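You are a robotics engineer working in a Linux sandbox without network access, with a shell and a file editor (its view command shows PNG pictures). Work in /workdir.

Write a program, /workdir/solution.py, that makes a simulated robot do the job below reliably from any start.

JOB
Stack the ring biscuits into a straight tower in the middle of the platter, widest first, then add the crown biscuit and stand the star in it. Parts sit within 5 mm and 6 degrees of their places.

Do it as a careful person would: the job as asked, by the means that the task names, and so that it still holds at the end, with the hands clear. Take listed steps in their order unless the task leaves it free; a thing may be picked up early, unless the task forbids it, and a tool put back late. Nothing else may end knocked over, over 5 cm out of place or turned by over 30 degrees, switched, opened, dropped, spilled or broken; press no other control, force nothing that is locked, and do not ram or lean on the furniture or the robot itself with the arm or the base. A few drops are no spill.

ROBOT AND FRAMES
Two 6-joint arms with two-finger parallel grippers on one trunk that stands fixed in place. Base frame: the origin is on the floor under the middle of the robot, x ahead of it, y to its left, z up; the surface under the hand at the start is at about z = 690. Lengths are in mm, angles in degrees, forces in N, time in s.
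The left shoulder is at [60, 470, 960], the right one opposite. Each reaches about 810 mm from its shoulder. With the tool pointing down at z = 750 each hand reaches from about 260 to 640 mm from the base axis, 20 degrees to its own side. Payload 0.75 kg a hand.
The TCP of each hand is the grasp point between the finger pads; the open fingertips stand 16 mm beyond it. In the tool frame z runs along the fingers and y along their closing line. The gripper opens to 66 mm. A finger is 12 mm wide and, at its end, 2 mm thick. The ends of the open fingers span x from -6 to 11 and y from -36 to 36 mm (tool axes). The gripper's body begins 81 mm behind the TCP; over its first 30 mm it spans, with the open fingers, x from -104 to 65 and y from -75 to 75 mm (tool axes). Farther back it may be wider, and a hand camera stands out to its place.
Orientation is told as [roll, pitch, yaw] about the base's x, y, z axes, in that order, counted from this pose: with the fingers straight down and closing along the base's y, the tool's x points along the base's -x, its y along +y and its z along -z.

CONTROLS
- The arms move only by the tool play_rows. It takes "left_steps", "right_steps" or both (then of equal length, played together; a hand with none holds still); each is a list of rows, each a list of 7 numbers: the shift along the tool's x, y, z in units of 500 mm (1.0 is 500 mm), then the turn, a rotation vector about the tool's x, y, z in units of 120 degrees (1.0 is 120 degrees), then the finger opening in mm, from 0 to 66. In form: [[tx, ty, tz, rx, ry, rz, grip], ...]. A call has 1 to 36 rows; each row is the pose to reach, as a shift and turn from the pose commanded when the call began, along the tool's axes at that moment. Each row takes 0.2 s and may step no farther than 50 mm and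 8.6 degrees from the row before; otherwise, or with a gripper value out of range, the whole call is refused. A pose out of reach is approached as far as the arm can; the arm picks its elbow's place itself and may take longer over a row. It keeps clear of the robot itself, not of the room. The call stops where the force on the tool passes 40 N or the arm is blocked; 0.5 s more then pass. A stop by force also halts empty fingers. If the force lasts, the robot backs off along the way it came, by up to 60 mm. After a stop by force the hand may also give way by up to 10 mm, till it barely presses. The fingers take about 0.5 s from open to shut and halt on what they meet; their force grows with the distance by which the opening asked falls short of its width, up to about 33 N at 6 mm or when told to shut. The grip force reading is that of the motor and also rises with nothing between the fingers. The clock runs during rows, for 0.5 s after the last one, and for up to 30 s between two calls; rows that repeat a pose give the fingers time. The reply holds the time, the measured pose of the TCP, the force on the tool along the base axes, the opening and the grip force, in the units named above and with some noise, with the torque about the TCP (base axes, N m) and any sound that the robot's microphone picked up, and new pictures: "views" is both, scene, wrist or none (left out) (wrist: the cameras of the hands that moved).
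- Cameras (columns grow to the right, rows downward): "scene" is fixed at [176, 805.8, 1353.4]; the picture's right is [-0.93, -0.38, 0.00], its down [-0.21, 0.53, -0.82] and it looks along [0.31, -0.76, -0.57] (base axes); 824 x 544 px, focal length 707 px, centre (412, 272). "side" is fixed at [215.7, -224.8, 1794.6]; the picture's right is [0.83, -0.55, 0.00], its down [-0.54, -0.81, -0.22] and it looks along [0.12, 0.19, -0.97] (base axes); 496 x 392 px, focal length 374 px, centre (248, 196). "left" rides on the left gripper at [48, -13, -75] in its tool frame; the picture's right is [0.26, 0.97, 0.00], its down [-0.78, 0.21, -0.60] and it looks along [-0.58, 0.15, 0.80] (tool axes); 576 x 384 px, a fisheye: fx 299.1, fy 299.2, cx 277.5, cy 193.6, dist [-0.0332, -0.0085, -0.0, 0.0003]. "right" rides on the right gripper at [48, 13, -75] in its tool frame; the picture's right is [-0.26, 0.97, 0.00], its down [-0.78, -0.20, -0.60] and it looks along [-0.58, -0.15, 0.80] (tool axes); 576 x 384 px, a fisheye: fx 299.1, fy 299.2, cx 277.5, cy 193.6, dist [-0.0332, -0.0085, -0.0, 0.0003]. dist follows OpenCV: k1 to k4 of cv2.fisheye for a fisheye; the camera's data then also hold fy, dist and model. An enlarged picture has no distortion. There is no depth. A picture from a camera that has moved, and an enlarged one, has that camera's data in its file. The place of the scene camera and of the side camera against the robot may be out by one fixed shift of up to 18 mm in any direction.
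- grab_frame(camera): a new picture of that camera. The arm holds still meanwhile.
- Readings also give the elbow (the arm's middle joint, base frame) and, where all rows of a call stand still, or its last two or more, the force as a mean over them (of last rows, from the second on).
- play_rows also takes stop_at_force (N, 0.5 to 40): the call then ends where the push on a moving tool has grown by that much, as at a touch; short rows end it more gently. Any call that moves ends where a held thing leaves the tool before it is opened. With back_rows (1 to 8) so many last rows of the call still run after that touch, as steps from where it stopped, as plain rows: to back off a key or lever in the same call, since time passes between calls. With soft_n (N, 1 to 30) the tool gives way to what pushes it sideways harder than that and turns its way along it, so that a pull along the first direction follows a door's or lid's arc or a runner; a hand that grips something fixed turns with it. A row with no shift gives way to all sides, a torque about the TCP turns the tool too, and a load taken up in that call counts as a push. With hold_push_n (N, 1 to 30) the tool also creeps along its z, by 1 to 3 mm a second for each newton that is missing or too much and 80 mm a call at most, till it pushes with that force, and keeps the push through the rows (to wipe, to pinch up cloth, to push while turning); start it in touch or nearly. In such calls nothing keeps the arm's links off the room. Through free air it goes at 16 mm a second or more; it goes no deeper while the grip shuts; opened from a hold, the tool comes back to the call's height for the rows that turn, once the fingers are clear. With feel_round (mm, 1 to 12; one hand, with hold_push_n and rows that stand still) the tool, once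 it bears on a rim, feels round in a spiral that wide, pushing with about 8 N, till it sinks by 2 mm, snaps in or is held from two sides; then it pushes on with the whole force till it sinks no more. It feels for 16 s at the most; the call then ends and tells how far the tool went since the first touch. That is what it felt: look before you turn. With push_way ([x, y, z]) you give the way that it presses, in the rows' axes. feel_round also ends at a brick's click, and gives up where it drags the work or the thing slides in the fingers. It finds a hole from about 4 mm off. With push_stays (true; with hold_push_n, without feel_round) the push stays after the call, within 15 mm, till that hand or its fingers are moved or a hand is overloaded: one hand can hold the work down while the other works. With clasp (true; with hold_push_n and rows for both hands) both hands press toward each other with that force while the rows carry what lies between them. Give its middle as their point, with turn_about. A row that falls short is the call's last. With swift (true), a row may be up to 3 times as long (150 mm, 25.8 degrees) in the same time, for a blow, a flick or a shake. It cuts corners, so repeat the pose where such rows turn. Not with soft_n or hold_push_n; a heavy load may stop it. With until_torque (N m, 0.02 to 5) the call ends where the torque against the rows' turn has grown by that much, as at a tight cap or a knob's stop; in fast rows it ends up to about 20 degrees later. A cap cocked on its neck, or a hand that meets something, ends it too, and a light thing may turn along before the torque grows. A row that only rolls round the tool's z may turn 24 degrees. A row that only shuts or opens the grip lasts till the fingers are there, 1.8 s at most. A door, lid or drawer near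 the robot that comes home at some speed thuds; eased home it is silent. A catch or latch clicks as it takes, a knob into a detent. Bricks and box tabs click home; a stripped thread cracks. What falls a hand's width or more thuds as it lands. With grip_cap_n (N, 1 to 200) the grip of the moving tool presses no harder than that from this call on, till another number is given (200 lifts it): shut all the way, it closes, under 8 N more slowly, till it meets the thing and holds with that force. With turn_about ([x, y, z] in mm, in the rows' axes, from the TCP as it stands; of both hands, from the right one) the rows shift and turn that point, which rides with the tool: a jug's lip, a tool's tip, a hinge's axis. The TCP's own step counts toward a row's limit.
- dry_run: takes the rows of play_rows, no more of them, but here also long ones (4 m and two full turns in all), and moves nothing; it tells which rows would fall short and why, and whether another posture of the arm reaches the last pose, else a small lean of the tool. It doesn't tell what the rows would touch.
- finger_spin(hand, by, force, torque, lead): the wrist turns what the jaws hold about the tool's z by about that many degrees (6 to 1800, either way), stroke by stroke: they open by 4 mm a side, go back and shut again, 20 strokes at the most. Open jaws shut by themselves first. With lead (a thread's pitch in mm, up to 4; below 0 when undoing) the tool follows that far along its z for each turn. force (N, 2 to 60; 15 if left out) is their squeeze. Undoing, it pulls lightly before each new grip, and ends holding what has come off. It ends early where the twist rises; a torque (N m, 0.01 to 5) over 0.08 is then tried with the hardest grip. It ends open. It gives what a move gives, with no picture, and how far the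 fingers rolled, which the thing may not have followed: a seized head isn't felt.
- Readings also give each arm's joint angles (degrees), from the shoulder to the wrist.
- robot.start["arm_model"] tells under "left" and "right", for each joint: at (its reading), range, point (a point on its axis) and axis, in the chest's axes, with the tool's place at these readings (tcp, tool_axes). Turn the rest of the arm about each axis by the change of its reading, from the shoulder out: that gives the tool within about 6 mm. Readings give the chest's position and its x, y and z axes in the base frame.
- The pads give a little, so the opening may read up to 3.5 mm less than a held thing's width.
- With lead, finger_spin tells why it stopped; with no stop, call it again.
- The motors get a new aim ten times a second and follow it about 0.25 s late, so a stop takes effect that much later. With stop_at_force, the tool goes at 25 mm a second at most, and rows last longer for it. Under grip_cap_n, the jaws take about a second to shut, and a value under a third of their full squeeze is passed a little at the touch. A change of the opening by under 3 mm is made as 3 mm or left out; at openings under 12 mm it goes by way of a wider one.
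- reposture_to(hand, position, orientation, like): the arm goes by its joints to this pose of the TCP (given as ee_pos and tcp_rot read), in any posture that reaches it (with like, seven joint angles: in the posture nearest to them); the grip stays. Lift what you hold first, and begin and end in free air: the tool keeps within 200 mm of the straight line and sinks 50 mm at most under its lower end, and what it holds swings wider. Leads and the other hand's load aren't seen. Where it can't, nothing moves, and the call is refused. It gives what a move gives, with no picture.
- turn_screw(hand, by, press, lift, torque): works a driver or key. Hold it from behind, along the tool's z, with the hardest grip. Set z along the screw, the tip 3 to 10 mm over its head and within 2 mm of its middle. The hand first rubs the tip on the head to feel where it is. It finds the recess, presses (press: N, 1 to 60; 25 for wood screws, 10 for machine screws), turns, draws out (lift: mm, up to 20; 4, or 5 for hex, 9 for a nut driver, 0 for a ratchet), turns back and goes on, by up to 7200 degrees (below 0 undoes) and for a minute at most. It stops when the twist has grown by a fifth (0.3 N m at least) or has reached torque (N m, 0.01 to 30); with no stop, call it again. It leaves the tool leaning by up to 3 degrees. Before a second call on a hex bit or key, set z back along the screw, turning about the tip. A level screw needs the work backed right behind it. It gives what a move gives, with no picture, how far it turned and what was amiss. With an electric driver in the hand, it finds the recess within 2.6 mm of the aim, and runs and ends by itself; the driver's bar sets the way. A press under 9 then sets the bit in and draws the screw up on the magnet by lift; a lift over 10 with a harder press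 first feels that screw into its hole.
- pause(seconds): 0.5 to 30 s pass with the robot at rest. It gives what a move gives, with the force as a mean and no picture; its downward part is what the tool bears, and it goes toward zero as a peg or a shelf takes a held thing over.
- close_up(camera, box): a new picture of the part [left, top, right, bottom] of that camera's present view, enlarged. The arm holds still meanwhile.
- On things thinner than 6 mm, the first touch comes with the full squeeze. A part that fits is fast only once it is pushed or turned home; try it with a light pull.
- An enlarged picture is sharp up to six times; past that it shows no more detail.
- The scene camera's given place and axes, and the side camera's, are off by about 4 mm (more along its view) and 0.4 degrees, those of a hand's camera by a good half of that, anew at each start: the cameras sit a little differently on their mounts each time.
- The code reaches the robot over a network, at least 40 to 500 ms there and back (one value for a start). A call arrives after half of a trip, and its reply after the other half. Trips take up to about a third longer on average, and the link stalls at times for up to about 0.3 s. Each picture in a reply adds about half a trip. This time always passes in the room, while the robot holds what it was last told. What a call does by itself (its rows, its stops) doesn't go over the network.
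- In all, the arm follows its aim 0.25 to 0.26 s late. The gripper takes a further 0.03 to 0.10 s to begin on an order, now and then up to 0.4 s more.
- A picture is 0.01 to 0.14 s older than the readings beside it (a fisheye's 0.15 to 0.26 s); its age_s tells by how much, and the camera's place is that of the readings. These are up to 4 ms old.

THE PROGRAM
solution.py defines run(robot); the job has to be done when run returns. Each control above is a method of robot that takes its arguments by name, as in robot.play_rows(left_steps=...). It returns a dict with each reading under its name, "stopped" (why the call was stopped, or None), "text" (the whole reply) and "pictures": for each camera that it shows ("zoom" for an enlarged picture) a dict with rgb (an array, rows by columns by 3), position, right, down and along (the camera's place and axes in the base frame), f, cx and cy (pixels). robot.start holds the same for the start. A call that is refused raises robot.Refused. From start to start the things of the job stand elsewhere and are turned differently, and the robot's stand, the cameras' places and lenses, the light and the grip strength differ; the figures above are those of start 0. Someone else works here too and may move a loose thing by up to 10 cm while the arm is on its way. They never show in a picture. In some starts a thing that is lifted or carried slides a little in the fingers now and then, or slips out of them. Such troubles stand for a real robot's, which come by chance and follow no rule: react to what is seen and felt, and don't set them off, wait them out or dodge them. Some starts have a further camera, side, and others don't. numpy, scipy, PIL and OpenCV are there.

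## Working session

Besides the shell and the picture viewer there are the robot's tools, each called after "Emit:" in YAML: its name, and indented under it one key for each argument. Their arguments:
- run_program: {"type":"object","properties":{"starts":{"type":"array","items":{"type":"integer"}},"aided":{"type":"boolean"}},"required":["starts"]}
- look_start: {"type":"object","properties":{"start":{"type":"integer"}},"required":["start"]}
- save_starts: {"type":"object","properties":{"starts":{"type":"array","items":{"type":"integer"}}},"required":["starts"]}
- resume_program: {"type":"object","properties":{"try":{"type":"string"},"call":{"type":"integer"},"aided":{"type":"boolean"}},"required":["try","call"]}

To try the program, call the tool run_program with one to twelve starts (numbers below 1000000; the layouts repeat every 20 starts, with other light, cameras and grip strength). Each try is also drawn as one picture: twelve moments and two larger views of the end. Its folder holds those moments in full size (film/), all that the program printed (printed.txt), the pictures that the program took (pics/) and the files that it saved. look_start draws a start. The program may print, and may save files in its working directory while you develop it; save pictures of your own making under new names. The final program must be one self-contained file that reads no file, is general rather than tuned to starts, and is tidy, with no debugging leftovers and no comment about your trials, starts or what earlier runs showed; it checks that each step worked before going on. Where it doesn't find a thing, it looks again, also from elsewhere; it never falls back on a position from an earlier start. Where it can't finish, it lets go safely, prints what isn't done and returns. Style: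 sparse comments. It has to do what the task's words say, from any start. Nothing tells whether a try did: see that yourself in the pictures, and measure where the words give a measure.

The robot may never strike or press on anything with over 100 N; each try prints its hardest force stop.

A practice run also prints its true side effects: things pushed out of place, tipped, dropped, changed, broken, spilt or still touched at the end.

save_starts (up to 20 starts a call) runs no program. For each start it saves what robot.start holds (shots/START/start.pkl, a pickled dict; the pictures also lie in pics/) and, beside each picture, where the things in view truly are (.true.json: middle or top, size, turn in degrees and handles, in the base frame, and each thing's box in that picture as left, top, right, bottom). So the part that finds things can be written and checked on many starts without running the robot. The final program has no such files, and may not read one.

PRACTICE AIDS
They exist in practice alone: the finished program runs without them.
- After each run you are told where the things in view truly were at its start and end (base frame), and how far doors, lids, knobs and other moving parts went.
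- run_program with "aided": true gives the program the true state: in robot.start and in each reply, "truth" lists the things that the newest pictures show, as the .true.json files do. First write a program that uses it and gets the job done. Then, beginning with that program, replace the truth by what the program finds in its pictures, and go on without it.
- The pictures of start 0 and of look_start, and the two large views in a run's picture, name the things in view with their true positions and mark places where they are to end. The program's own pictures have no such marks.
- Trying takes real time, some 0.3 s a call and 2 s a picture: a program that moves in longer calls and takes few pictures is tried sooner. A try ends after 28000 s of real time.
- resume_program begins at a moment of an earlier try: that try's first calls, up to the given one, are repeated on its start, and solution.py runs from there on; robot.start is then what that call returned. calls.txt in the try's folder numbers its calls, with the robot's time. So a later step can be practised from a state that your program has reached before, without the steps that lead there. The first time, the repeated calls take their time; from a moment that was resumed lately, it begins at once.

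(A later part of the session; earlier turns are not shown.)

Emit:
run_program:
  starts: [21,22,24,27,32,37]
  aided: true

```text
start 21: the program ran to its end; ended at 689 s after 282 calls; force stops 0; side effects: none; picture: runs/035_start21/film.png
truly, at the start (base frame, mm): ring biscuit middle [509.0, 230.0, 708.0], turned -90.0 degrees; ring biscuit middle [364.0, -160.0, 708.0], turned -50.0 degrees; ring biscuit middle [524.0, -150.0, 708.0], turned -10.0 degrees; ring biscuit middle [374.0, 375.0, 708.0], turned 30.0 degrees; ring biscuit middle [519.0, -295.0, 708.0], turned 70.0 degrees; ring biscuit middle [538.0, 441.0, 708.0], turned -153.0 degrees; ring biscuit middle [359.0, 235.0, 708.0], turned 150.0 degrees; ring biscuit middle [304.0, 5.0, 708.0], turned -170.0 degrees; ring biscuit middle [309.0, 120.0, 708.0], turned -130.0 degrees; ring biscuit middle [299.0, -270.0, 708.0], turned -90.0 degrees; ring biscuit middle [274.0, 310.0, 708.0], turned -50.0 degrees; crown biscuit middle [274.0, -85.0, 711.0], turned -90.0 degrees; sugar star middle [379.0, -330.0, 737.0], turned -90.0 degrees; long blue board middle [409.0, 40.0, 712.0], turned -90.0 degrees; cake platter middle [459.0, 40.0, 708.0], turned -90.0 degrees; tower leaflet middle [717.0, 45.0, 823.0], turned -89.0 degrees
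truly, at the end (base frame, mm): ring biscuit middle [458.0, 40.0, 720.0], turned -111.0 degrees; ring biscuit middle [459.0, 41.0, 733.0], turned -110.0 degrees; ring biscuit middle [459.0, 39.0, 746.0], turned -19.0 degrees; ring biscuit middle [460.0, 39.0, 759.0], turned 58.0 degrees; ring biscuit middle [458.0, 40.0, 772.0], turned 52.0 degrees; ring biscuit middle [459.0, 40.0, 785.0], turned 175.0 degrees; ring biscuit middle [459.0, 39.0, 798.0], turned -163.0 degrees; ring biscuit middle [445.0, 31.0, 811.0], turned -160.0 degrees; ring biscuit middle [309.0, 120.0, 708.0], turned -130.0 degrees; ring biscuit middle [299.0, -270.0, 708.0], turned -90.0 degrees; ring biscuit middle [274.0, 310.0, 708.0], turned -50.0 degrees; crown biscuit middle [274.0, -85.0, 711.0], turned -90.0 degrees; sugar star middle [379.0, -330.0, 737.0], turned -90.0 degrees; floured tray middle [508.0, -613.0, 707.0], turned -94.0 degrees
[182   399s] TROUBLE test drop
[196   434s] TROUBLE ring 8 has moved
Stopped: ring 8 is nowhere to be seen. Not in place: ring 8, ring 9, ring 10, ring 11, crown, star
[282   688s] END cpu 46

start 22: the program ran to its end; ended at 773 s after 421 calls; force stops 0; side effects: none; picture: runs/035_start22/film.png
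truly, at the start (base frame, mm): ring biscuit middle [559.0, 130.0, 708.0], turned -90.0 degrees; ring biscuit middle [414.0, -260.0, 708.0], turned -50.0 degrees; ring biscuit middle [574.0, -250.0, 708.0], turned -10.0 degrees; ring biscuit middle [383.0, 355.0, 708.0], turned -38.0 degrees; ring biscuit middle [569.0, -395.0, 708.0], turned 70.0 degrees; ring biscuit middle [641.0, 354.0, 705.0], turned 81.0 degrees; ring biscuit middle [409.0, 135.0, 708.0], turned 150.0 degrees; ring biscuit middle [354.0, -95.0, 708.0], turned -170.0 degrees; ring biscuit middle [359.0, 20.0, 708.0], turned -130.0 degrees; ring biscuit middle [349.0, -370.0, 708.0], turned -90.0 degrees; ring biscuit middle [324.0, 210.0, 708.0], turned -50.0 degrees; crown biscuit middle [324.0, -185.0, 711.0], turned -90.0 degrees; sugar star middle [429.0, -430.0, 737.0], turned -90.0 degrees; long blue board middle [459.0, -60.0, 712.0], turned -90.0 degrees; cake platter middle [509.0, -60.0, 708.0], turned -90.0 degrees
truly, at the end (base frame, mm): ring biscuit middle [508.0, -58.0, 720.0], turned -61.0 degrees; ring biscuit middle [509.0, -60.0, 733.0], turned -89.0 degrees; ring biscuit middle [508.0, -59.0, 746.0], turned 19.0 degrees; ring biscuit middle [510.0, -59.0, 759.0], turned 172.0 degrees; ring biscuit middle [510.0, -58.0, 772.0], turned 94.0 degrees; ring biscuit middle [511.0, -57.0, 785.0], turned 93.0 degrees; ring biscuit middle [520.0, -43.0, 798.0], turned -121.0 degrees; ring biscuit middle [511.0, 82.0, 708.0], turned -147.0 degrees; ring biscuit middle [359.0, 20.0, 708.0], turned -130.0 degrees; ring biscuit middle [349.0, -370.0, 708.0], turned -90.0 degrees; ring biscuit middle [324.0, 210.0, 708.0], turned -50.0 degrees; crown biscuit middle [324.0, -185.0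, 711.0], turned -90.0 degrees; sugar star middle [429.0, -430.0, 737.0], turned -90.0 degrees; floured tray middle [559.0, -708.0, 707.0], turned -89.0 degrees; cooling rack middle [570.0, 700.0, 699.0], turned -92.0 degrees
[166   337s] TROUBLE ring 6 has moved
[244   478s] TROUBLE test drop
[256   504s] TROUBLE ring 8 has moved
[271   537s] TROUBLE ring 8 has moved
[279   550s] TROUBLE ring 8 has moved
[287   565s] TROUBLE ring 8 has moved
[302   588s] TROUBLE the fingers did not get round ring 8
[318   611s] TROUBLE the fingers did not get round ring 8
[324   621s] TROUBLE ring 8 has moved
[334   642s] TROUBLE missed ring 8
[348   664s] TROUBLE missed ring 8
[364   687s] TROUBLE the fingers did not get round ring 8
[379   708s] TROUBLE the fingers did not get round ring 8
[394   729s] TROUBLE the fingers did not get round ring 8
[410   752s] TROUBLE the fingers did not get round ring 8
[416   762s] TROUBLE ring 8 has moved
Stopped: ring 8 has moved. Not in place: ring 8, ring 9, ring 10, ring 11, crown, star
[421   773s] END cpu 78

start 24: the program ran to its end; ended at 632 s after 372 calls; force stops 0; side effects: rt ring11 is still touched; picture: runs/035_start24/film.png
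truly, at the start (base frame, mm): ring biscuit middle [459.0, 130.0, 708.0], turned -90.0 degrees; ring biscuit middle [314.0, -260.0, 708.0], turned -50.0 degrees; ring biscuit middle [474.0, -250.0, 708.0], turned -10.0 degrees; ring biscuit middle [387.0, 300.0, 708.0], turned -30.0 degrees; ring biscuit middle [469.0, -395.0, 708.0], turned 70.0 degrees; ring biscuit middle [544.0, 315.0, 708.0], turned 160.0 degrees; ring biscuit middle [309.0, 135.0, 708.0], turned 150.0 degrees; ring biscuit middle [254.0, -95.0, 708.0], turned -170.0 degrees; ring biscuit middle [259.0, 20.0, 708.0], turned -130.0 degrees; ring biscuit middle [249.0, -370.0, 708.0], turned -90.0 degrees; ring biscuit middle [224.0, 210.0, 708.0], turned -50.0 degrees; crown biscuit middle [224.0, -185.0, 711.0], turned -90.0 degrees; sugar star middle [329.0, -430.0, 737.0], turned -90.0 degrees; cake platter middle [409.0, -60.0, 708.0], turned -90.0 degrees; long blue board middle [359.0, -60.0, 712.0], turned -90.0 degrees; tower leaflet middle [671.0, -59.0, 823.0], turned -91.0 degrees
truly, at the end (base frame, mm): ring biscuit middle [407.0, -60.0, 720.0], turned -70.0 degrees; ring biscuit middle [409.0, -60.0, 733.0], turned -41.0 degrees; ring biscuit middle [410.0, -60.0, 746.0], turned 19.0 degrees; ring biscuit middle [409.0, -59.0, 759.0], turned -139.0 degrees; ring biscuit middle [409.0, -61.0, 772.0], turned 106.0 degrees; ring biscuit middle [410.0, -59.0, 785.0], turned 82.0 degrees; ring biscuit middle [409.0, -59.0, 798.0], turned 152.0 degrees; ring biscuit middle [409.0, -61.0, 811.0], turned -176.0 degrees; ring biscuit middle [408.0, -61.0, 824.0], turned -149.0 degrees; ring biscuit middle [408.0, -60.0, 837.0], turned -138.0 degrees; ring biscuit middle [365.0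, 58.0, 791.0], turned -178.0 degrees; crown biscuit middle [224.0, -185.0, 711.0], turned -90.0 degrees; sugar star middle [329.0, -430.0, 737.0], turned -90.0 degrees; cake platter middle [409.0, -60.0, 708.0], turned -90.0 degrees; long blue board middle [359.0, -60.0, 712.0], turned -90.0 degrees; tower leaflet middle [671.0, -59.0, 823.0], turned -91.0 degrees
8   594s] REFUSED play_rows 67.6 is not a number from 0 to 66
[308   594s] TROUBLE 67.6 is not a number from 0 to 66
[309   596s] REFUSED play_rows 67.6 is not a number from 0 to 66
[309   596s] TROUBLE 67.6 is not a number from 0 to 66
[311   598s] REFUSED play_rows 67.6 is not a number from 0 to 66
[311   598s] TROUBLE 67.6 is not a number from 0 to 66
[312   600s] REFUSED play_rows 67.6 is not a number from 0 to 66
[312   600s] TROUBLE 67.6 is not a number from 0 to 66
[314   602s] REFUSED play_rows 67.6 is not a number from 0 to 66
[314   602s] TROUBLE 67.6 is not a number from 0 to 66
[315   603s] REFUSED play_rows 67.6 is not a number from 0 to 66
[315   603s] TROUBLE 67.6 is not a number from 0 to 66
[317   605s] REFUSED play_rows 67.6 is not a number from 0 to 66
[317   605s] TROUBLE 67.6 is not a number from 0 to 66
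[318   607s] REFUSED play_rows 67.6 is not a number from 0 to 66
[318   607s] TROUBLE 67.6 is not a number from 0 to 66
[320   609s] REFUSED play_rows 67.6 is not a number from 0 to 66
[320   609s] TROUBLE 67.6 is not a number from 0 to 66
[321   611s] REFUSED play_rows 67.6 is not a number from 0 to 66
[321   611s] TROUBLE 67.6 is not a number from 0 to 66
[323   613s] REFUSED play_rows 67.6 is not a number from 0 to 66
[323   613s] TROUBLE 67.6 is not a number from 0 to 66
[324   615s] REFUSED play_rows 67.6 is not a number from 0 to 66
[324   615s] TROUBLE 67.6 is not a number from 0 to 66
[326   617s] REFUSED play_rows 67.6 is not a number from 0 to 66
[326   617s] TROUBLE 67.6 is not a number from 0 to 66
[327   618s] REFUSED play_rows 67.6 is not a number from 0 to 66
[327   618s] TROUBLE 67.6 is not a number from 0 to 66
[329   620s] REFUSED play_rows 67.6 is not a number from 0 to 66
[329   620s] TROUBLE 67.6 is not a number from 0 to 66
[330   622s] REFUSED play_rows 67.6 is not a number from 0 to 66
[330   622s] TROUBLE 67.6 is not a number from 0 to 66
Stopped: 67.6 is not a number from 0 to 66. Not in place: ring 11, crown, star
[332   624s] REFUSED play_rows 67.6 is not a number from 0 to 66
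[332   624s] TROUBLE 67.6 is not a number from 0 to 66
[333   626s] REFUSED play_rows 67.6 is not a number from 0 to 66
[333   626s] TROUBLE 67.6 is not a number from 0 to 66
[335   628s] REFUSED play_rows 67.6 is not a number from 0 to 66
[335   628s] TROUBLE 67.6 is not a number from 0 to 66
[336   630s] REFUSED play_rows 67.6 is not a number from 0 to 66
[336   630s] TROUBLE 67.6 is not a number from 0 to 66
[338   632s] END cpu 32

start 27: the program ran to its end; ended at 613 s after 271 calls; force stops 0; side effects: none; picture: runs/035_start27/film.png
truly, at the start (base frame, mm): ring biscuit middle [509.0, 180.0, 708.0], turned -90.0 degrees; ring biscuit middle [364.0, -210.0, 708.0], turned -50.0 degrees; ring biscuit middle [524.0, -200.0, 708.0], turned -10.0 degrees; ring biscuit middle [374.0, 325.0, 708.0], turned 30.0 degrees; ring biscuit middle [519.0, -345.0, 708.0], turned 70.0 degrees; ring biscuit middle [546.0, 336.0, 708.0], turned -152.0 degrees; ring biscuit middle [359.0, 185.0, 708.0], turned 150.0 degrees; ring biscuit middle [304.0, -45.0, 708.0], turned -170.0 degrees; ring biscuit middle [309.0, 70.0, 708.0], turned -130.0 degrees; ring biscuit middle [299.0, -320.0, 708.0], turned -90.0 degrees; ring biscuit middle [274.0, 260.0, 708.0], turned -50.0 degrees; crown biscuit middle [274.0, -135.0, 711.0], turned -90.0 degrees; sugar star middle [379.0, -380.0, 737.0], turned -90.0 degrees; long blue board middle [409.0, -10.0, 712.0], turned -90.0 degrees; cake platter middle [459.0, -10.0, 708.0], turned -90.0 degrees; tower leaflet middle [710.0, -10.0, 823.0], turned -90.0 degrees
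truly, at the end (base frame, mm): ring biscuit middle [459.0, -10.0, 720.0], turned -68.0 degrees; ring biscuit middle [461.0, -11.0, 733.0], turned -98.0 degrees; ring biscuit middle [458.0, -10.0, 746.0], turned 11.0 degrees; ring biscuit middle [458.0, -10.0, 759.0], turned -90.0 degrees; ring biscuit middle [459.0, -9.0, 772.0], turned 80.0 degrees; ring biscuit middle [459.0, -10.0, 785.0], turned 148.0 degrees; ring biscuit middle [459.0, -11.0, 798.0], turned 90.0 degrees; ring biscuit middle [443.0, -9.0, 811.0], turned 164.0 degrees; ring biscuit middle [309.0, 70.0, 708.0], turned -130.0 degrees; ring biscuit middle [299.0, -320.0, 708.0], turned -90.0 degrees; ring biscuit middle [274.0, 260.0, 708.0], turned -50.0 degrees; crown biscuit middle [274.0, -135.0, 711.0], turned -90.0 degrees; sugar star middle [379.0, -380.0, 737.0], turned -90.0 degrees; floured tray middle [513.0, -674.0, 707.0], turned -87.0 degrees; cooling rack middle [520.0, 750.0, 699.0], turned -92.0 degrees
[185   403s] TROUBLE test drop
[197   432s] TROUBLE ring 8 has moved
Stopped: ring 8 is nowhere to be seen. Not in place: ring 8, ring 9, ring 10, ring 11, crown, star
[271   613s] END cpu 46

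start 32: the program ran to its end; ended at 1013 s after 537 calls; force stops 0; side effects: rt ring11 is still touched; picture: runs/035_start32/film.png
truly, at the start (base frame, mm): ring biscuit middle [609.0, 280.0, 708.0], turned -90.0 degrees; ring biscuit middle [464.0, -110.0, 708.0], turned -50.0 degrees; ring biscuit middle [624.0, -100.0, 708.0], turned -10.0 degrees; ring biscuit middle [474.0, 425.0, 708.0], turned 30.0 degrees; ring biscuit middle [619.0, -245.0, 708.0], turned 70.0 degrees; ring biscuit middle [648.0, 499.0, 708.0], turned 112.0 degrees; ring biscuit middle [459.0, 285.0, 708.0], turned 150.0 degrees; ring biscuit middle [404.0, 55.0, 708.0], turned -170.0 degrees; ring biscuit middle [409.0, 170.0, 708.0], turned -130.0 degrees; ring biscuit middle [399.0, -220.0, 708.0], turned -90.0 degrees; ring biscuit middle [374.0, 360.0, 708.0], turned -50.0 degrees; crown biscuit middle [374.0, -35.0, 711.0], turned -90.0 degrees; sugar star middle [479.0, -280.0, 737.0], turned -90.0 degrees; long blue board middle [509.0, 90.0, 712.0], turned -90.0 degrees; cake platter middle [559.0, 90.0, 708.0], turned -90.0 degrees
truly, at the end (base frame, mm): ring biscuit middle [559.0, 90.0, 720.0], turned -80.0 degrees; ring biscuit middle [559.0, 90.0, 733.0], turned -41.0 degrees; ring biscuit middle [559.0, 90.0, 746.0], turned 85.0 degrees; ring biscuit middle [560.0, 89.0, 759.0], turned 72.0 degrees; ring biscuit middle [560.0, 90.0, 772.0], turned 119.0 degrees; ring biscuit middle [559.0, 91.0, 785.0], turned 52.0 degrees; ring biscuit middle [561.0, 89.0, 798.0], turned 80.0 degrees; ring biscuit middle [559.0, 89.0, 811.0], turned -110.0 degrees; ring biscuit middle [558.0, 89.0, 824.0], turned -71.0 degrees; ring biscuit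 middle [559.0, 91.0, 837.0], turned -32.0 degrees; ring biscuit middle [524.0, 218.0, 808.0], turned -16.0 degrees; crown biscuit middle [374.0, -35.0, 711.0], turned -90.0 degrees; sugar star middle [479.0, -280.0, 737.0], turned -90.0 degrees; cake platter middle [559.0, 90.0, 708.0], turned -90.0 degrees; long blue board middle [509.0, 90.0, 712.0], turned -90.0 degrees; tower leaflet middle [821.0, 75.0, 823.0], turned -90.0 degrees
7   973s] REFUSED play_rows 67.5 is not a number from 0 to 66
[477   973s] TROUBLE 67.5 is not a number from 0 to 66
[478   975s] REFUSED play_rows 67.5 is not a number from 0 to 66
[478   975s] TROUBLE 67.5 is not a number from 0 to 66
[480   977s] REFUSED play_rows 67.5 is not a number from 0 to 66
[480   977s] TROUBLE 67.5 is not a number from 0 to 66
[481   979s] REFUSED play_rows 67.5 is not a number from 0 to 66
[481   979s] TROUBLE 67.5 is not a number from 0 to 66
[483   981s] REFUSED play_rows 67.5 is not a number from 0 to 66
[483   981s] TROUBLE 67.5 is not a number from 0 to 66
[484   983s] REFUSED play_rows 67.5 is not a number from 0 to 66
[484   983s] TROUBLE 67.5 is not a number from 0 to 66
[486   985s] REFUSED play_rows 67.5 is not a number from 0 to 66
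[486   985s] TROUBLE 67.5 is not a number from 0 to 66
[487   987s] REFUSED play_rows 67.5 is not a number from 0 to 66
[487   987s] TROUBLE 67.5 is not a number from 0 to 66
[489   989s] REFUSED play_rows 67.5 is not a number from 0 to 66
[489   989s] TROUBLE 67.5 is not a number from 0 to 66
[490   991s] REFUSED play_rows 67.5 is not a number from 0 to 66
[490   991s] TROUBLE 67.5 is not a number from 0 to 66
[492   993s] REFUSED play_rows 67.5 is not a number from 0 to 66
[492   993s] TROUBLE 67.5 is not a number from 0 to 66
[493   995s] REFUSED play_rows 67.5 is not a number from 0 to 66
[493   995s] TROUBLE 67.5 is not a number from 0 to 66
[495   997s] REFUSED play_rows 67.5 is not a number from 0 to 66
[495   997s] TROUBLE 67.5 is not a number from 0 to 66
[496   999s] REFUSED play_rows 67.5 is not a number from 0 to 66
[496   999s] TROUBLE 67.5 is not a number from 0 to 66
[498  1001s] REFUSED play_rows 67.5 is not a number from 0 to 66
[498  1001s] TROUBLE 67.5 is not a number from 0 to 66
[499  1003s] REFUSED play_rows 67.5 is not a number from 0 to 66
[499  1003s] TROUBLE 67.5 is not a number from 0 to 66
Stopped: 67.5 is not a number from 0 to 66. Not in place: ring 11, crown, star
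[501  1005s] REFUSED play_rows 67.5 is not a number from 0 to 66
[501  1005s] TROUBLE 67.5 is not a number from 0 to 66
[502  1007s] REFUSED play_rows 67.5 is not a number from 0 to 66
[502  1007s] TROUBLE 67.5 is not a number from 0 to 66
[504  1009s] REFUSED play_rows 67.5 is not a number from 0 to 66
[504  1009s] TROUBLE 67.5 is not a number from 0 to 66
[505  1011s] REFUSED play_rows 67.5 is not a number from 0 to 66
[505  1011s] TROUBLE 67.5 is not a number from 0 to 66
[507  1013s] END cpu 70

start 37: the program ran to its end; ended at 1076 s after 462 calls; force stops 0; side effects: none; picture: runs/035_start37/film.png
truly, at the start (base frame, mm): ring biscuit middle [509.0, 230.0, 708.0], turned -90.0 degrees; ring biscuit middle [364.0, -160.0, 708.0], turned -50.0 degrees; ring biscuit middle [524.0, -150.0, 708.0], turned -10.0 degrees; ring biscuit middle [374.0, 375.0, 708.0], turned 30.0 degrees; ring biscuit middle [519.0, -295.0, 708.0], turned 70.0 degrees; ring biscuit middle [541.0, 475.0, 706.0], turned 157.0 degrees; ring biscuit middle [359.0, 235.0, 708.0], turned 150.0 degrees; ring biscuit middle [304.0, 5.0, 708.0], turned -170.0 degrees; ring biscuit middle [309.0, 120.0, 708.0], turned -130.0 degrees; ring biscuit middle [299.0, -270.0, 708.0], turned -90.0 degrees; ring biscuit middle [274.0, 310.0, 708.0], turned -50.0 degrees; crown biscuit middle [274.0, -85.0, 711.0], turned -90.0 degrees; sugar star middle [379.0, -330.0, 737.0], turned -90.0 degrees; long blue board middle [409.0, 40.0, 712.0], turned -90.0 degrees; cake platter middle [459.0, 40.0, 708.0], turned -90.0 degrees; tower leaflet middle [712.0, 37.0, 823.0], turned -90.0 degrees
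truly, at the end (base frame, mm): ring biscuit middle [458.0, 40.0, 720.0], turned -101.0 degrees; ring biscuit middle [458.0, 40.0, 733.0], turned -108.0 degrees; ring biscuit middle [459.0, 40.0, 746.0], turned -24.0 degrees; ring biscuit middle [459.0, 39.0, 759.0], turned -58.0 degrees; ring biscuit middle [460.0, 39.0, 772.0], turned 150.0 degrees; ring biscuit middle [459.0, 40.0, 785.0], turned 50.0 degrees; ring biscuit middle [458.0, 40.0, 798.0], turned 90.0 degrees; ring biscuit middle [445.0, 33.0, 811.0], turned -150.0 degrees; ring biscuit middle [309.0, 120.0, 708.0], turned -130.0 degrees; ring biscuit middle [299.0, -270.0, 708.0], turned -90.0 degrees; ring biscuit middle [274.0, 310.0, 708.0], turned -50.0 degrees; crown biscuit middle [274.0, -85.0, 711.0], turned -90.0 degrees; sugar star middle [379.0, -330.0, 737.0], turned -90.0 degrees; floured tray middle [515.0, -635.0, 707.0], turned -90.0 degrees
[ 86   171s] TROUBLE the right arm stopped: stopped in row 7 (right hand): the held thing left the tool; the commanded pose is now the measured one
[264   567s] TROUBLE test drop
[278   599s] TROUBLE ring 8 has moved
[344   770s] TROUBLE ring 8 has moved
[362   816s] TROUBLE ring 8 has moved
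[380   862s] TROUBLE ring 8 has moved
Stopped: ring 8 is nowhere to be seen. Not in place: ring 8, ring 9, ring 10, ring 11, crown, star
[462  1076s] END cpu 96
```

```bash
cd /workdir; wc -l dev/main.py; sed -n 1,420p dev/main.py
```

```text
1547 dev/main.py
"""Stack the ring biscuits on the platter, add the crown and stand the star in it.

Outlines seen by the hand cameras feed one Kalman filter that holds the poses of the parts and
the errors of both arms. Grasps and moves are planned in that corrected frame (mm, radians).
"""
from contextlib import suppress

import cv2
import numpy as np
from scipy.ndimage import map_coordinates
from scipy.optimize import least_squares
from scipy.spatial import cKDTree
from scipy.spatial.transform import Rotation

DEG = np.pi / 180
BOARD = 702.0
STAND_EDGE, STAND_TOP = 186.0, 850.0
REACH = 599.0
NEAR = 400.0
OPEN = 66.0
SQUEEZE = 12.0
EMPTY = 1.5
DOUGH, PALE, RED = range(3)
BOARD_COLOUR = np.array([94, 130, 159], np.float32)

FINGER_OUTLINE = np.array([[8.35, 11.9, -4], [4.95, 1.5, 16], [4.95, 0.12, 16],
                           [-4.95, 0.12, 16], [-11.55, 1.7, -4]])
FINGER = np.array([[5, 0, 16], [-5, 0, 16], [5, 2, 16], [-5, 2, 16], [7, 7, 6], [-8, 7, 6], [7, 0, 6],
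                   [-8, 0, 6], [10, 12, -10], [-14, 12, -10], [22, 18, -35], [-22, 18, -35]], float)
BODY = np.array([[x, y, z] for xs, ys, zs in (
    ((-18, 18), (-75, -38, 0, 38, 75), (-81, -105)), ((35, 63), (-26, 0, 26), (-66, -100)),
    ((-115, -70), (-25, 25), (-98, -150)), ((-30, 45), (-35, 35), (-130, -170, -220)))
    for x in xs for y in ys for z in zs], float)


class Trouble(Exception):
    """A step did not work; the job looks again and retries."""


class Stuck(Exception):
    """The job cannot go on."""


def turn(vector):
    return Rotation.from_rotvec(vector).as_matrix()


def euler(order, *angles):
    angles = np.stack(np.broadcast_arrays(*angles), -1)
    flat = Rotation.from_euler(order, angles.reshape(-1, len(order))).as_matrix()
    return flat.reshape(angles.shape[:-1] + (3, 3))


def frame(rotation=np.eye(3), place=(0, 0, 0)):
    place = np.asarray(place, float)
    pose = np.zeros(np.broadcast_shapes(rotation.shape[:-2], place.shape[:-1]) + (4, 4))
    pose[..., :3, :3], pose[..., :3, 3], pose[..., 3, 3] = rotation, place, 1
    return pose


def spin(angle):
    return frame(euler('Z', angle))


def nudge(six):
    return frame(turn(six[..., 3:]), six[..., :3])


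def raised(pose, height):
    pose = pose.copy()
    pose[..., 2, 3] += height
    return pose


def apply(pose, points):
    return points @ np.swapaxes(pose[..., :3, :3], -1, -2) + pose[..., None, :3, 3]


def difference(a, b):
    """Shift and rotation vector, in base axes, that lead from pose a to pose b."""
    rotation = b[..., :3, :3] @ np.swapaxes(a[..., :3, :3], -1, -2)
    return np.concatenate([b[..., :3, 3] - a[..., :3, 3], Rotation.from_matrix(rotation).as_rotvec()], -1)


def tool_axes(yaw, lean):
    """Fingers down and closing sideways, their tips leaning towards the yaw direction."""
    return euler('ZY', yaw, np.pi - np.asarray(lean))


def circle(radius, height, count=36):
    angle = np.arange(count) * 2 * np.pi / count
    return np.c_[radius * np.cos(angle), radius * np.sin(angle), np.full(count, height)]


def fingers(shape, opening):
    one = shape + [0, opening / 2, 0]
    return np.vstack([one, one * [1, -1, 1]])


def rounded_box(a, b, radius):
    a, b = a + radius, b + radius
    return np.hypot(np.maximum(a, 0), np.maximum(b, 0)) + np.minimum(np.maximum(a, b), 0) - radius


inv = np.linalg.inv
norm = np.linalg.norm
BACK_OFF = frame(place=[0, 0, -80])


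def warmth(colour):
    return (colour[..., 0] - colour[..., 2]) / (colour[..., 0] + colour[..., 2] + 20)


def redness(colour):
    return (colour[..., 0] - colour[..., 1]) / (colour[..., 0] + colour[..., 1] + 20)


def camera_pose(picture):
    axes = np.c_[picture['right'], picture['down'], picture['along']]
    return frame(Rotation.from_matrix(axes).as_matrix(), picture['position'])


class View:
    """One picture, balanced on the board's blue: its colour classes and the outline points between them."""

    def __init__(self, picture, tint=1):
        self.focal = np.array([picture['f'], picture.get('fy', picture['f'])])
        self.centre = np.array([picture['cx'], picture['cy']])
        self.dist = picture.get('dist')
        image = cv2.GaussianBlur(picture['rgb'].astype(np.float32), (0, 0), 0.7)
        board = (warmth(image * tint) < -0.15) & (image[..., 2] > 60)
        self.tint = BOARD_COLOUR / np.median(image[board], 0) if board.mean() > 0.05 else tint
        self.image = image = image * self.tint
        red, green, blue = np.moveaxis(image, 2, 0)
        warm, light = warmth(image), image.mean(2)
        self.blue = (warm < -0.13) & (blue > 50)
        self.dough = (warm > 0.2) & (green - blue > 0.25 * (red - blue))
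        self.red = (redness(image) > 0.31) & ~self.dough
        self.pale = (np.abs(warm) < 0.11) & (light > 147)
        self.dark = (image.max(2) < 79) & (np.abs(warm) < 0.15)
        self.board = (warm < -0.18) & (light > 80)
        self.bare = self.board | (cv2.erode(self.pale.astype(np.uint8), np.ones((5, 5))) > 0)

        found = []
        spot, normal, inner, outer = self.trace(self.dough, warmth)
        bright = (np.abs(warmth(outer)) < 0.14) & (outer.mean(1) > 102)
        keep = (warmth(inner) > 0.28) & ((warmth(outer) < -0.12) | bright)
        found += [(spot[keep], normal[keep], DOUGH), (spot[keep & bright], -normal[keep & bright], PALE)]
        spot, normal, inner, outer = self.trace(self.blue, warmth)
        keep = (warmth(inner) < -0.16) & (np.abs(warmth(outer)) < 0.1) & (outer.mean(1) > 102)
        found.append((spot[keep], -normal[keep], PALE))
        spot, normal, inner, outer = self.trace(self.red, redness)
        gloss = (redness(outer) > 0.08) & (outer[:, 1] - outer[:, 2] < 0.3 * (outer[:, 0] - outer[:, 2]))
        keep = (redness(inner) > 0.36) & (outer.max(1) > 83) & ~gloss
        found.append((spot[keep], normal[keep], RED))

        self.spot, normal = np.vstack([f[0] for f in found]), np.vstack([f[1] for f in found])
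        self.kind = np.concatenate([np.full(len(f[0]), f[2]) for f in found])
        self.ray = self.rays(self.spot)
        across = self.rays(self.spot + normal) - self.ray
        self.pixel = norm(across, axis=1)
        self.outward = across / self.pixel[:, None]
        self.breadth = np.minimum(self.run(self.spot, normal), self.run(self.spot, -normal)) * self.pixel

    def colours(self, spot, normal, steps):
        line = np.vstack([spot[:, None] + normal[:, None] * steps[:, None], np.zeros((1, len(steps), 2))])
        return cv2.remap(self.image, line[:32000].astype(np.float32), None, cv2.INTER_LINEAR,
                         borderMode=cv2.BORDER_REPLICATE)[:-1]

    def run(self, spot, way):
        """How many pixels one colour lasts beside each point; lines of icing are told by this."""
        steps = np.arange(3.0, 40)
        warm = warmth(self.colours(spot, way, steps))
        changed = np.abs(warm - warm[:, :1]) > 0.17
        return np.where(changed.any(1), steps[changed.argmax(1)], 1e3)

    def trace(self, mask, tone):
        """Sub-pixel points on the border of a mask, their normals and the colours on both sides."""
        mask = mask.astype(np.uint8)
        lines = [c[:, 0] for c in cv2.findContours(mask, cv2.RETR_LIST, cv2.CHAIN_APPROX_NONE)[0] if len(c) > 20]
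        spot = np.vstack(lines + [np.zeros((1, 2), int)])[::2]
        spot = spot[(spot > 5).all(1) & (spot < np.array(mask.shape[::-1]) - 6).all(1)][:7000]
        soft = cv2.GaussianBlur(mask.astype(np.float32), (0, 0), 1.6)
        normal = -np.dstack([cv2.Sobel(soft, -1, 1, 0), cv2.Sobel(soft, -1, 0, 1)])[spot[:, 1], spot[:, 0]]
        normal /= norm(normal, axis=1)[:, None] + 1e-9
        steps = np.arange(-3, 4.6, 0.5)
        colour = self.colours(spot, normal, steps)
        inner, outer = colour[:, :3].mean(1), colour[:, -3:].mean(1)
        side = (tone(colour) - tone((inner + outer) / 2)[:, None]) * np.sign(tone(inner) - tone(outer))[:, None]
        first = np.maximum(np.argmax(side < 0, 1), 1)
        before, after = side[np.arange(len(spot)), [first - 1, first]]
        clean = (before >= 0) & (after < 0) & (np.diff(side < 0).sum(1) == 1) & normal.any(1)
        spot = spot + normal * (steps[first - 1] + 0.5 * before / (before - after + 1e-9))[:, None]
        return spot[clean], normal[clean], inner[clean], outer[clean]

    def bend(self, angle):
        if self.dist is None:
            return np.tan(angle)
        return angle * (1 + np.polyval([*self.dist[::-1], 0], angle ** 2))

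    def rays(self, spots):
        flat = (spots - self.centre) / self.focal
        radius = norm(flat, axis=1) + 1e-9
        angle = np.arctan(radius)
        if self.dist is not None:
            for _ in range(10):
                angle += radius - self.bend(angle)
        return np.c_[flat * (np.sin(angle) / radius)[:, None], np.cos(angle)]

    def project(self, camera, points):
        local = apply(inv(camera), points)
        radius = norm(local[..., :2], axis=-1, keepdims=True) + 1e-9
        angle = np.minimum(np.arctan2(radius, local[..., 2:]), 1.4)
        return self.centre + self.focal * local[..., :2] * self.bend(angle) / radius

    def sample(self, layer, camera, points, outside=False):
        column, row = np.moveaxis(np.round(self.project(camera, points)).astype(int), -1, 0)
        inside = (column >= 0) & (row >= 0) & (column < layer.shape[1]) & (row < layer.shape[0])
        return np.where(inside, layer[row * inside, column * inside], outside)


class Plan:
    """A view seen from straight above, on a level plane, in cells of 2 mm."""
    CELL = 2.0
    GRID = np.stack(np.meshgrid(np.arange(100, 850, CELL), np.arange(-700, 700, CELL), indexing='ij'), -1)

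    def __init__(self, view, camera, height):
        self.points = np.c_[self.GRID.reshape(-1, 2), np.full(self.GRID.size // 2, height)]
        steep = norm(self.points[:, :2] - camera[:2, 3], axis=1) < 2.2 * (camera[2, 3] - height)
        self.spots = view.project(camera, self.points).astype(np.float32)
        self.spots[~steep] = -1

    def layer(self, mask):
        spots = self.spots.reshape(self.GRID.shape)
        return cv2.remap(mask.astype(np.float32), spots, None, cv2.INTER_LINEAR)

    def band(self, layer, inner, outer):
        """Mean of a layer over a circular band round each cell."""
        axis = np.arange(-int(outer / self.CELL), int(outer / self.CELL) + 1) * self.CELL
        radius = np.hypot(*np.meshgrid(axis, axis))
        kernel = ((radius >= inner) & (radius <= outer)).astype(np.float32)
        return cv2.filter2D(layer, -1, kernel / kernel.sum(), borderType=cv2.BORDER_CONSTANT)

    def peaks(self, score, count, least):
        score, found = score.copy(), []
        for _ in range(count):
            cell = np.unravel_index(score.argmax(), score.shape)
            if score[cell] > least:
                found.append((float(score[cell]), self.GRID[cell]))
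            cv2.circle(score, (int(cell[1]), int(cell[0])), 8, -9, -1)
        return found

    def platter_score(self, view):
        return self.band(self.layer(view.pale), 70, 80) * self.band(self.layer(view.blue), 96, 110)


class Part:
    """A round part: a ring with a rounded wall or, with no hole, a disc."""
    STEP = 3.0
    SPINS = np.arange(-180, 180, 10) * DEG
    PASSES = frame(euler('XZ', np.pi, SPINS[::3]))

    def __init__(self, name, kinds, hole, radius, height, top_round=1, foot_round=1):
        self.name, self.kinds, self.hole, self.radius, self.half = name, kinds, hole, radius, height / 2
        self.top_round, self.foot_round = top_round, foot_round
        self.size = np.hypot(radius, self.half)
        self.probes = circle(radius - 7.5, self.half - 4)
        self.hull = np.vstack([circle(radius, z, 16) for z in (-self.half, self.half)])
        self.slot = self.axes = self.hand = None
        self.known = self.stacked = self.examined = False
        self.up, self.tries = 1, 0

    def distance(self, points):
        out, z = np.hypot(points[..., 0], points[..., 1]), points[..., 2] * self.up
        wall = np.maximum(out - self.radius, self.hole - out) if self.hole else out - self.radius
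        upper = z > min(0, self.half - self.top_round)
        return rounded_box(wall, np.where(upper, z, -z) - self.half, np.where(upper, self.top_round, self.foot_round))

    def graze(self, origin, rays):
        """For each ray: its least distance from the surface, how far out that is, and the normal there."""
        depth = -rays @ origin
        for steps in (np.arange(-self.size, self.size, self.STEP), np.linspace(-0.8, 0.8, 9) * self.STEP):
            trial = np.maximum(depth[:, None] + steps, 20)
            gaps = self.distance(origin + trial[..., None] * rays[:, None])
            depth = trial[np.arange(len(rays)), gaps.argmin(1)]
        near = (origin + depth[:, None] * rays)[:, None]
        normal = self.distance(near + 0.4 * np.eye(3)) - self.distance(near - 0.4 * np.eye(3))
        normal -= rays * (normal * rays).sum(1)[:, None]
        return gaps.min(1), depth, normal / (norm(normal, axis=1)[:, None] + 1e-9)

    def uprightness(self, view, camera, pose):
        """A vote from -1 to 1; an upright ring has icing on its upper shoulder."""
        shoulder, toward = circle(self.radius - 0.7, 4.6, 360), (inv(pose) @ camera)[:2, 3]
        shoulder = apply(pose, shoulder[shoulder[:, :2] @ toward > 0.5 * self.radius * norm(toward)])
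        iced = ~view.sample(view.dough, camera, shoulder)[~view.sample(view.dark, camera, shoulder, True)]
        return np.clip(iced.mean() / 0.11 - 1, -1, 1) if len(iced) > 40 else 0

    def grasps(self):
        """Tool poses in the part's frame, each with the opening to come in with and a cost."""
        found = []
        for lean in np.arange(-35, 46, 5) * DEG:
            axes, slope = tool_axes(0, lean), abs(np.sin(lean))
            ahead, level = 4.5 * np.sin(lean), 2.5 + 5 * slope - self.half
            if 2 * self.radius < OPEN - 10:
                holds = [(0, min(OPEN, 2 * self.radius + 14))]
            else:
                inner = np.sqrt(self.hole ** 2 - (6.5 + 5 * slope) ** 2)
                play = min(7, 0.28 * self.hole)
                holds = [(s * (inner + self.radius) / 2, self.radius - inner + 2 * play) for s in (1, -1)]
            for aside, opening in holds:
                pose = frame(axes, np.array([ahead, aside, level]) - 16 * axes[:, 2])
                found.append((pose, opening, ((lean / DEG - 8) / 20) ** 2))
        return found


class Crown(Part):
    def __init__(self):
        super().__init__('crown', (DOUGH,), 0, 23.2, 18, 11.5, 4)

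    def uprightness(self, view, camera, pose):
        """The mouth of the hole lies higher over the rim on the domed face than on the flat one."""
        heights = np.arange(-2, 14, 0.5)
        inner, outer = [view.sample(view.image.mean(2), camera, apply(pose, [circle(r, z) for z in heights]), 0)
                        for r in (2, 5)]
        contrast = inner.mean(1) / (np.median(outer, 1) + 1)
        return np.clip((heights[contrast.argmin()] - 5.2) / 2, -1, 1) if 0 < contrast.min() < 0.7 else 0


class Star(Part):
    """The star on its collar and stem; x runs across its face and z up from its middle."""
    STEP = 1.2
    SPINS = np.array([0, np.pi])
    PASSES = spin(SPINS)
    SEAT, STEM = 16.0, 28.0
    RESTS = ((5.5, euler('X', 98 * DEG)), (15, euler('Y', 72 * DEG)), (15, euler('Y', 144 * DEG)))

    def __init__(self):
        super().__init__('star', (RED, PALE), 0, 19, 38)
        self.size = self.SEAT + self.STEM + 2
        self.probes = circle(7, 0, 12)[:, [0, 2, 1]]
        self.hull = np.vstack([circle(19, 0, 8)[:, [0, 2, 1]], circle(8, -self.SEAT, 8),
                               [0, 0, -self.SEAT - self.STEM]])

    def distance(self, points):
        x, y, z = np.moveaxis(points, -1, 0)
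        angle = np.abs((np.arctan2(x, z) + 36 * DEG) % (72 * DEG) - 36 * DEG)
        u, v = np.hypot(x, z) * np.sin(angle), np.hypot(x, z) * np.cos(angle) - 18.5
        du, dv = 8.6 * np.sin(36 * DEG), 8.6 * np.cos(36 * DEG) - 18.5
        along = np.clip((u * du + v * dv) / (du * du + dv * dv), 0, 1)
        outline = np.hypot(u - along * du, v - along * dv) * np.sign(v * du - u * dv)
        out = np.hypot(x, y)
        return np.minimum.reduce([rounded_box(outline, np.abs(y) - 3.25, 0),
                                  rounded_box(out - 7.8, np.abs(z + self.SEAT - 2.5) - 2.5, 1),
                                  rounded_box(out - 3, np.abs(z + self.SEAT + self.STEM / 2 - 2) - self.STEM / 2 - 2, 2.9)])

    def grasps(self):
        """By its faces."""
        leans = np.arange(0, 71, 10) * DEG
        return [(frame(axes, -10 * axes[:, 2]), 30, ((lean / DEG - 30) / 22) ** 2)
                for lean, axes in zip(leans, tool_axes(0, leans))]

    def stem_grasps(self):
        ways = [tool_axes(yaw * DEG, sign * lean * DEG) for yaw, least in ((0, 85), (90, 115))
                for lean in range(least, 150, 10) for sign in (1, -1)]
        return [(frame(axes, [0, 0, -self.SEAT - 15] - 12 * axes[:, 2]), 24, 0) for axes in ways]


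class Arm:
    """Kinematics of one arm, and moves that allow for the sag and the friction of its joints."""
    SPREAD = np.r_[np.full(6, 2.5 * DEG), np.full(3, 0.3 * DEG), 7, 7, 7, 0.3 * DEG, 0.3 * DEG, 1e-4,
                   np.full(3, 3.5), np.full(3, 0.3 * DEG), np.full(3, 0.5), np.full(3, 0.15 * DEG)]
    OFFSET, FLEX, BASE, MOUNT, JITTER = slice(0, 6), slice(6, 9), slice(9, 15), slice(15, 21), slice(21, 27)
    JOINTS = [0, 1, 3, 4, 5, 6]
    MARGIN = np.array([6, 1.5, 6, 6, 6, 6]) * DEG
    SAG = 0.63 * DEG
    FRICTION = np.array([[0.28, 0.1, 0.42, 0.1, 0.06, 0.25], [0, 0.335, 0, 0, 0.35, 0]])
    SLACK = np.array([0.05, 0.05, 0.08, 0.1, 0.1, 0.15]) * DEG

    def __init__(self, robot, name):
        self.robot, self.name = robot, name
        self.side = 1 if name == 'left' else -1
        self.sign = np.array([-self.side, 1, 1, -self.side, 1, -self.side])
        model = robot.start['arm_model'][name]
        shoulder, elbow, wrist = np.array(model['point'])[[1, 3, 5]]
        self.shoulder = shoulder + robot.start['chest position']
        self.links = norm([elbow - shoulder, wrist - elbow, model['tcp'] - wrist], axis=1)
        self.crank = np.arccos((elbow - shoulder)[2] / self.links[0]) * np.sign((elbow - shoulder)[0])
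        self.crank -= model['at'][1] * DEG
        self.limits = np.array(model['range'])[self.JOINTS].T * DEG
        self.errors = self.slot = None
        self.grip, self.load, self.taken = OPEN, None, None
        self.read(robot.start)
        self.command = self.resting()
        self.seen_at, self.lens = self.q, View(robot.start['pictures'][name])
        self.mount = inv(self.reading) @ camera_pose(robot.start['pictures'][name])
        self.eye = self.mount.copy()

    def read(self, reply):
        axes = Rotation.from_euler('xyz', reply[self.name + '_tcp_rot'], degrees=True).as_matrix()
        self.reading = frame(axes @ tool_axes(0, 0), reply[self.name + '_ee_pos'])
        self.opening = reply[self.name + '_opening']
        q = np.array(reply[self.name + '_joint angles'])[self.JOINTS] * DEG * self.sign
        weight = np.r_[np.full(3, 1 / 0.12), np.full(3, 1 / (0.05 * DEG))]
        pose = self.forward(q)
        slope = difference(pose, self.forward(q + 1e-5 * np.eye(6))).T / 1e-5 * weight[:, None]
        miss = difference(pose, self.reading) * weight
        self.q = q + np.linalg.solve(slope.T @ slope + np.eye(6) / (0.04 * DEG) ** 2, slope.T @ miss)

    def points(self, q):
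        """Elbow, wrist and tool axes."""
        q = np.moveaxis(q, -1, 0)
        elbow = self.shoulder + self.links[0] * euler('ZY', q[0], q[1] + self.crank)[..., 2]
        forearm = euler('ZY', q[0], q[1] + q[2])
        return elbow, elbow + self.links[1] * forearm[..., 2], forearm @ euler('ZYZ', *q[3:])

    def forward(self, q):
        _, wrist, axes = self.points(q)
        return frame(axes, wrist + self.links[2] * axes[..., 2])

    def backward(self, pose):
```

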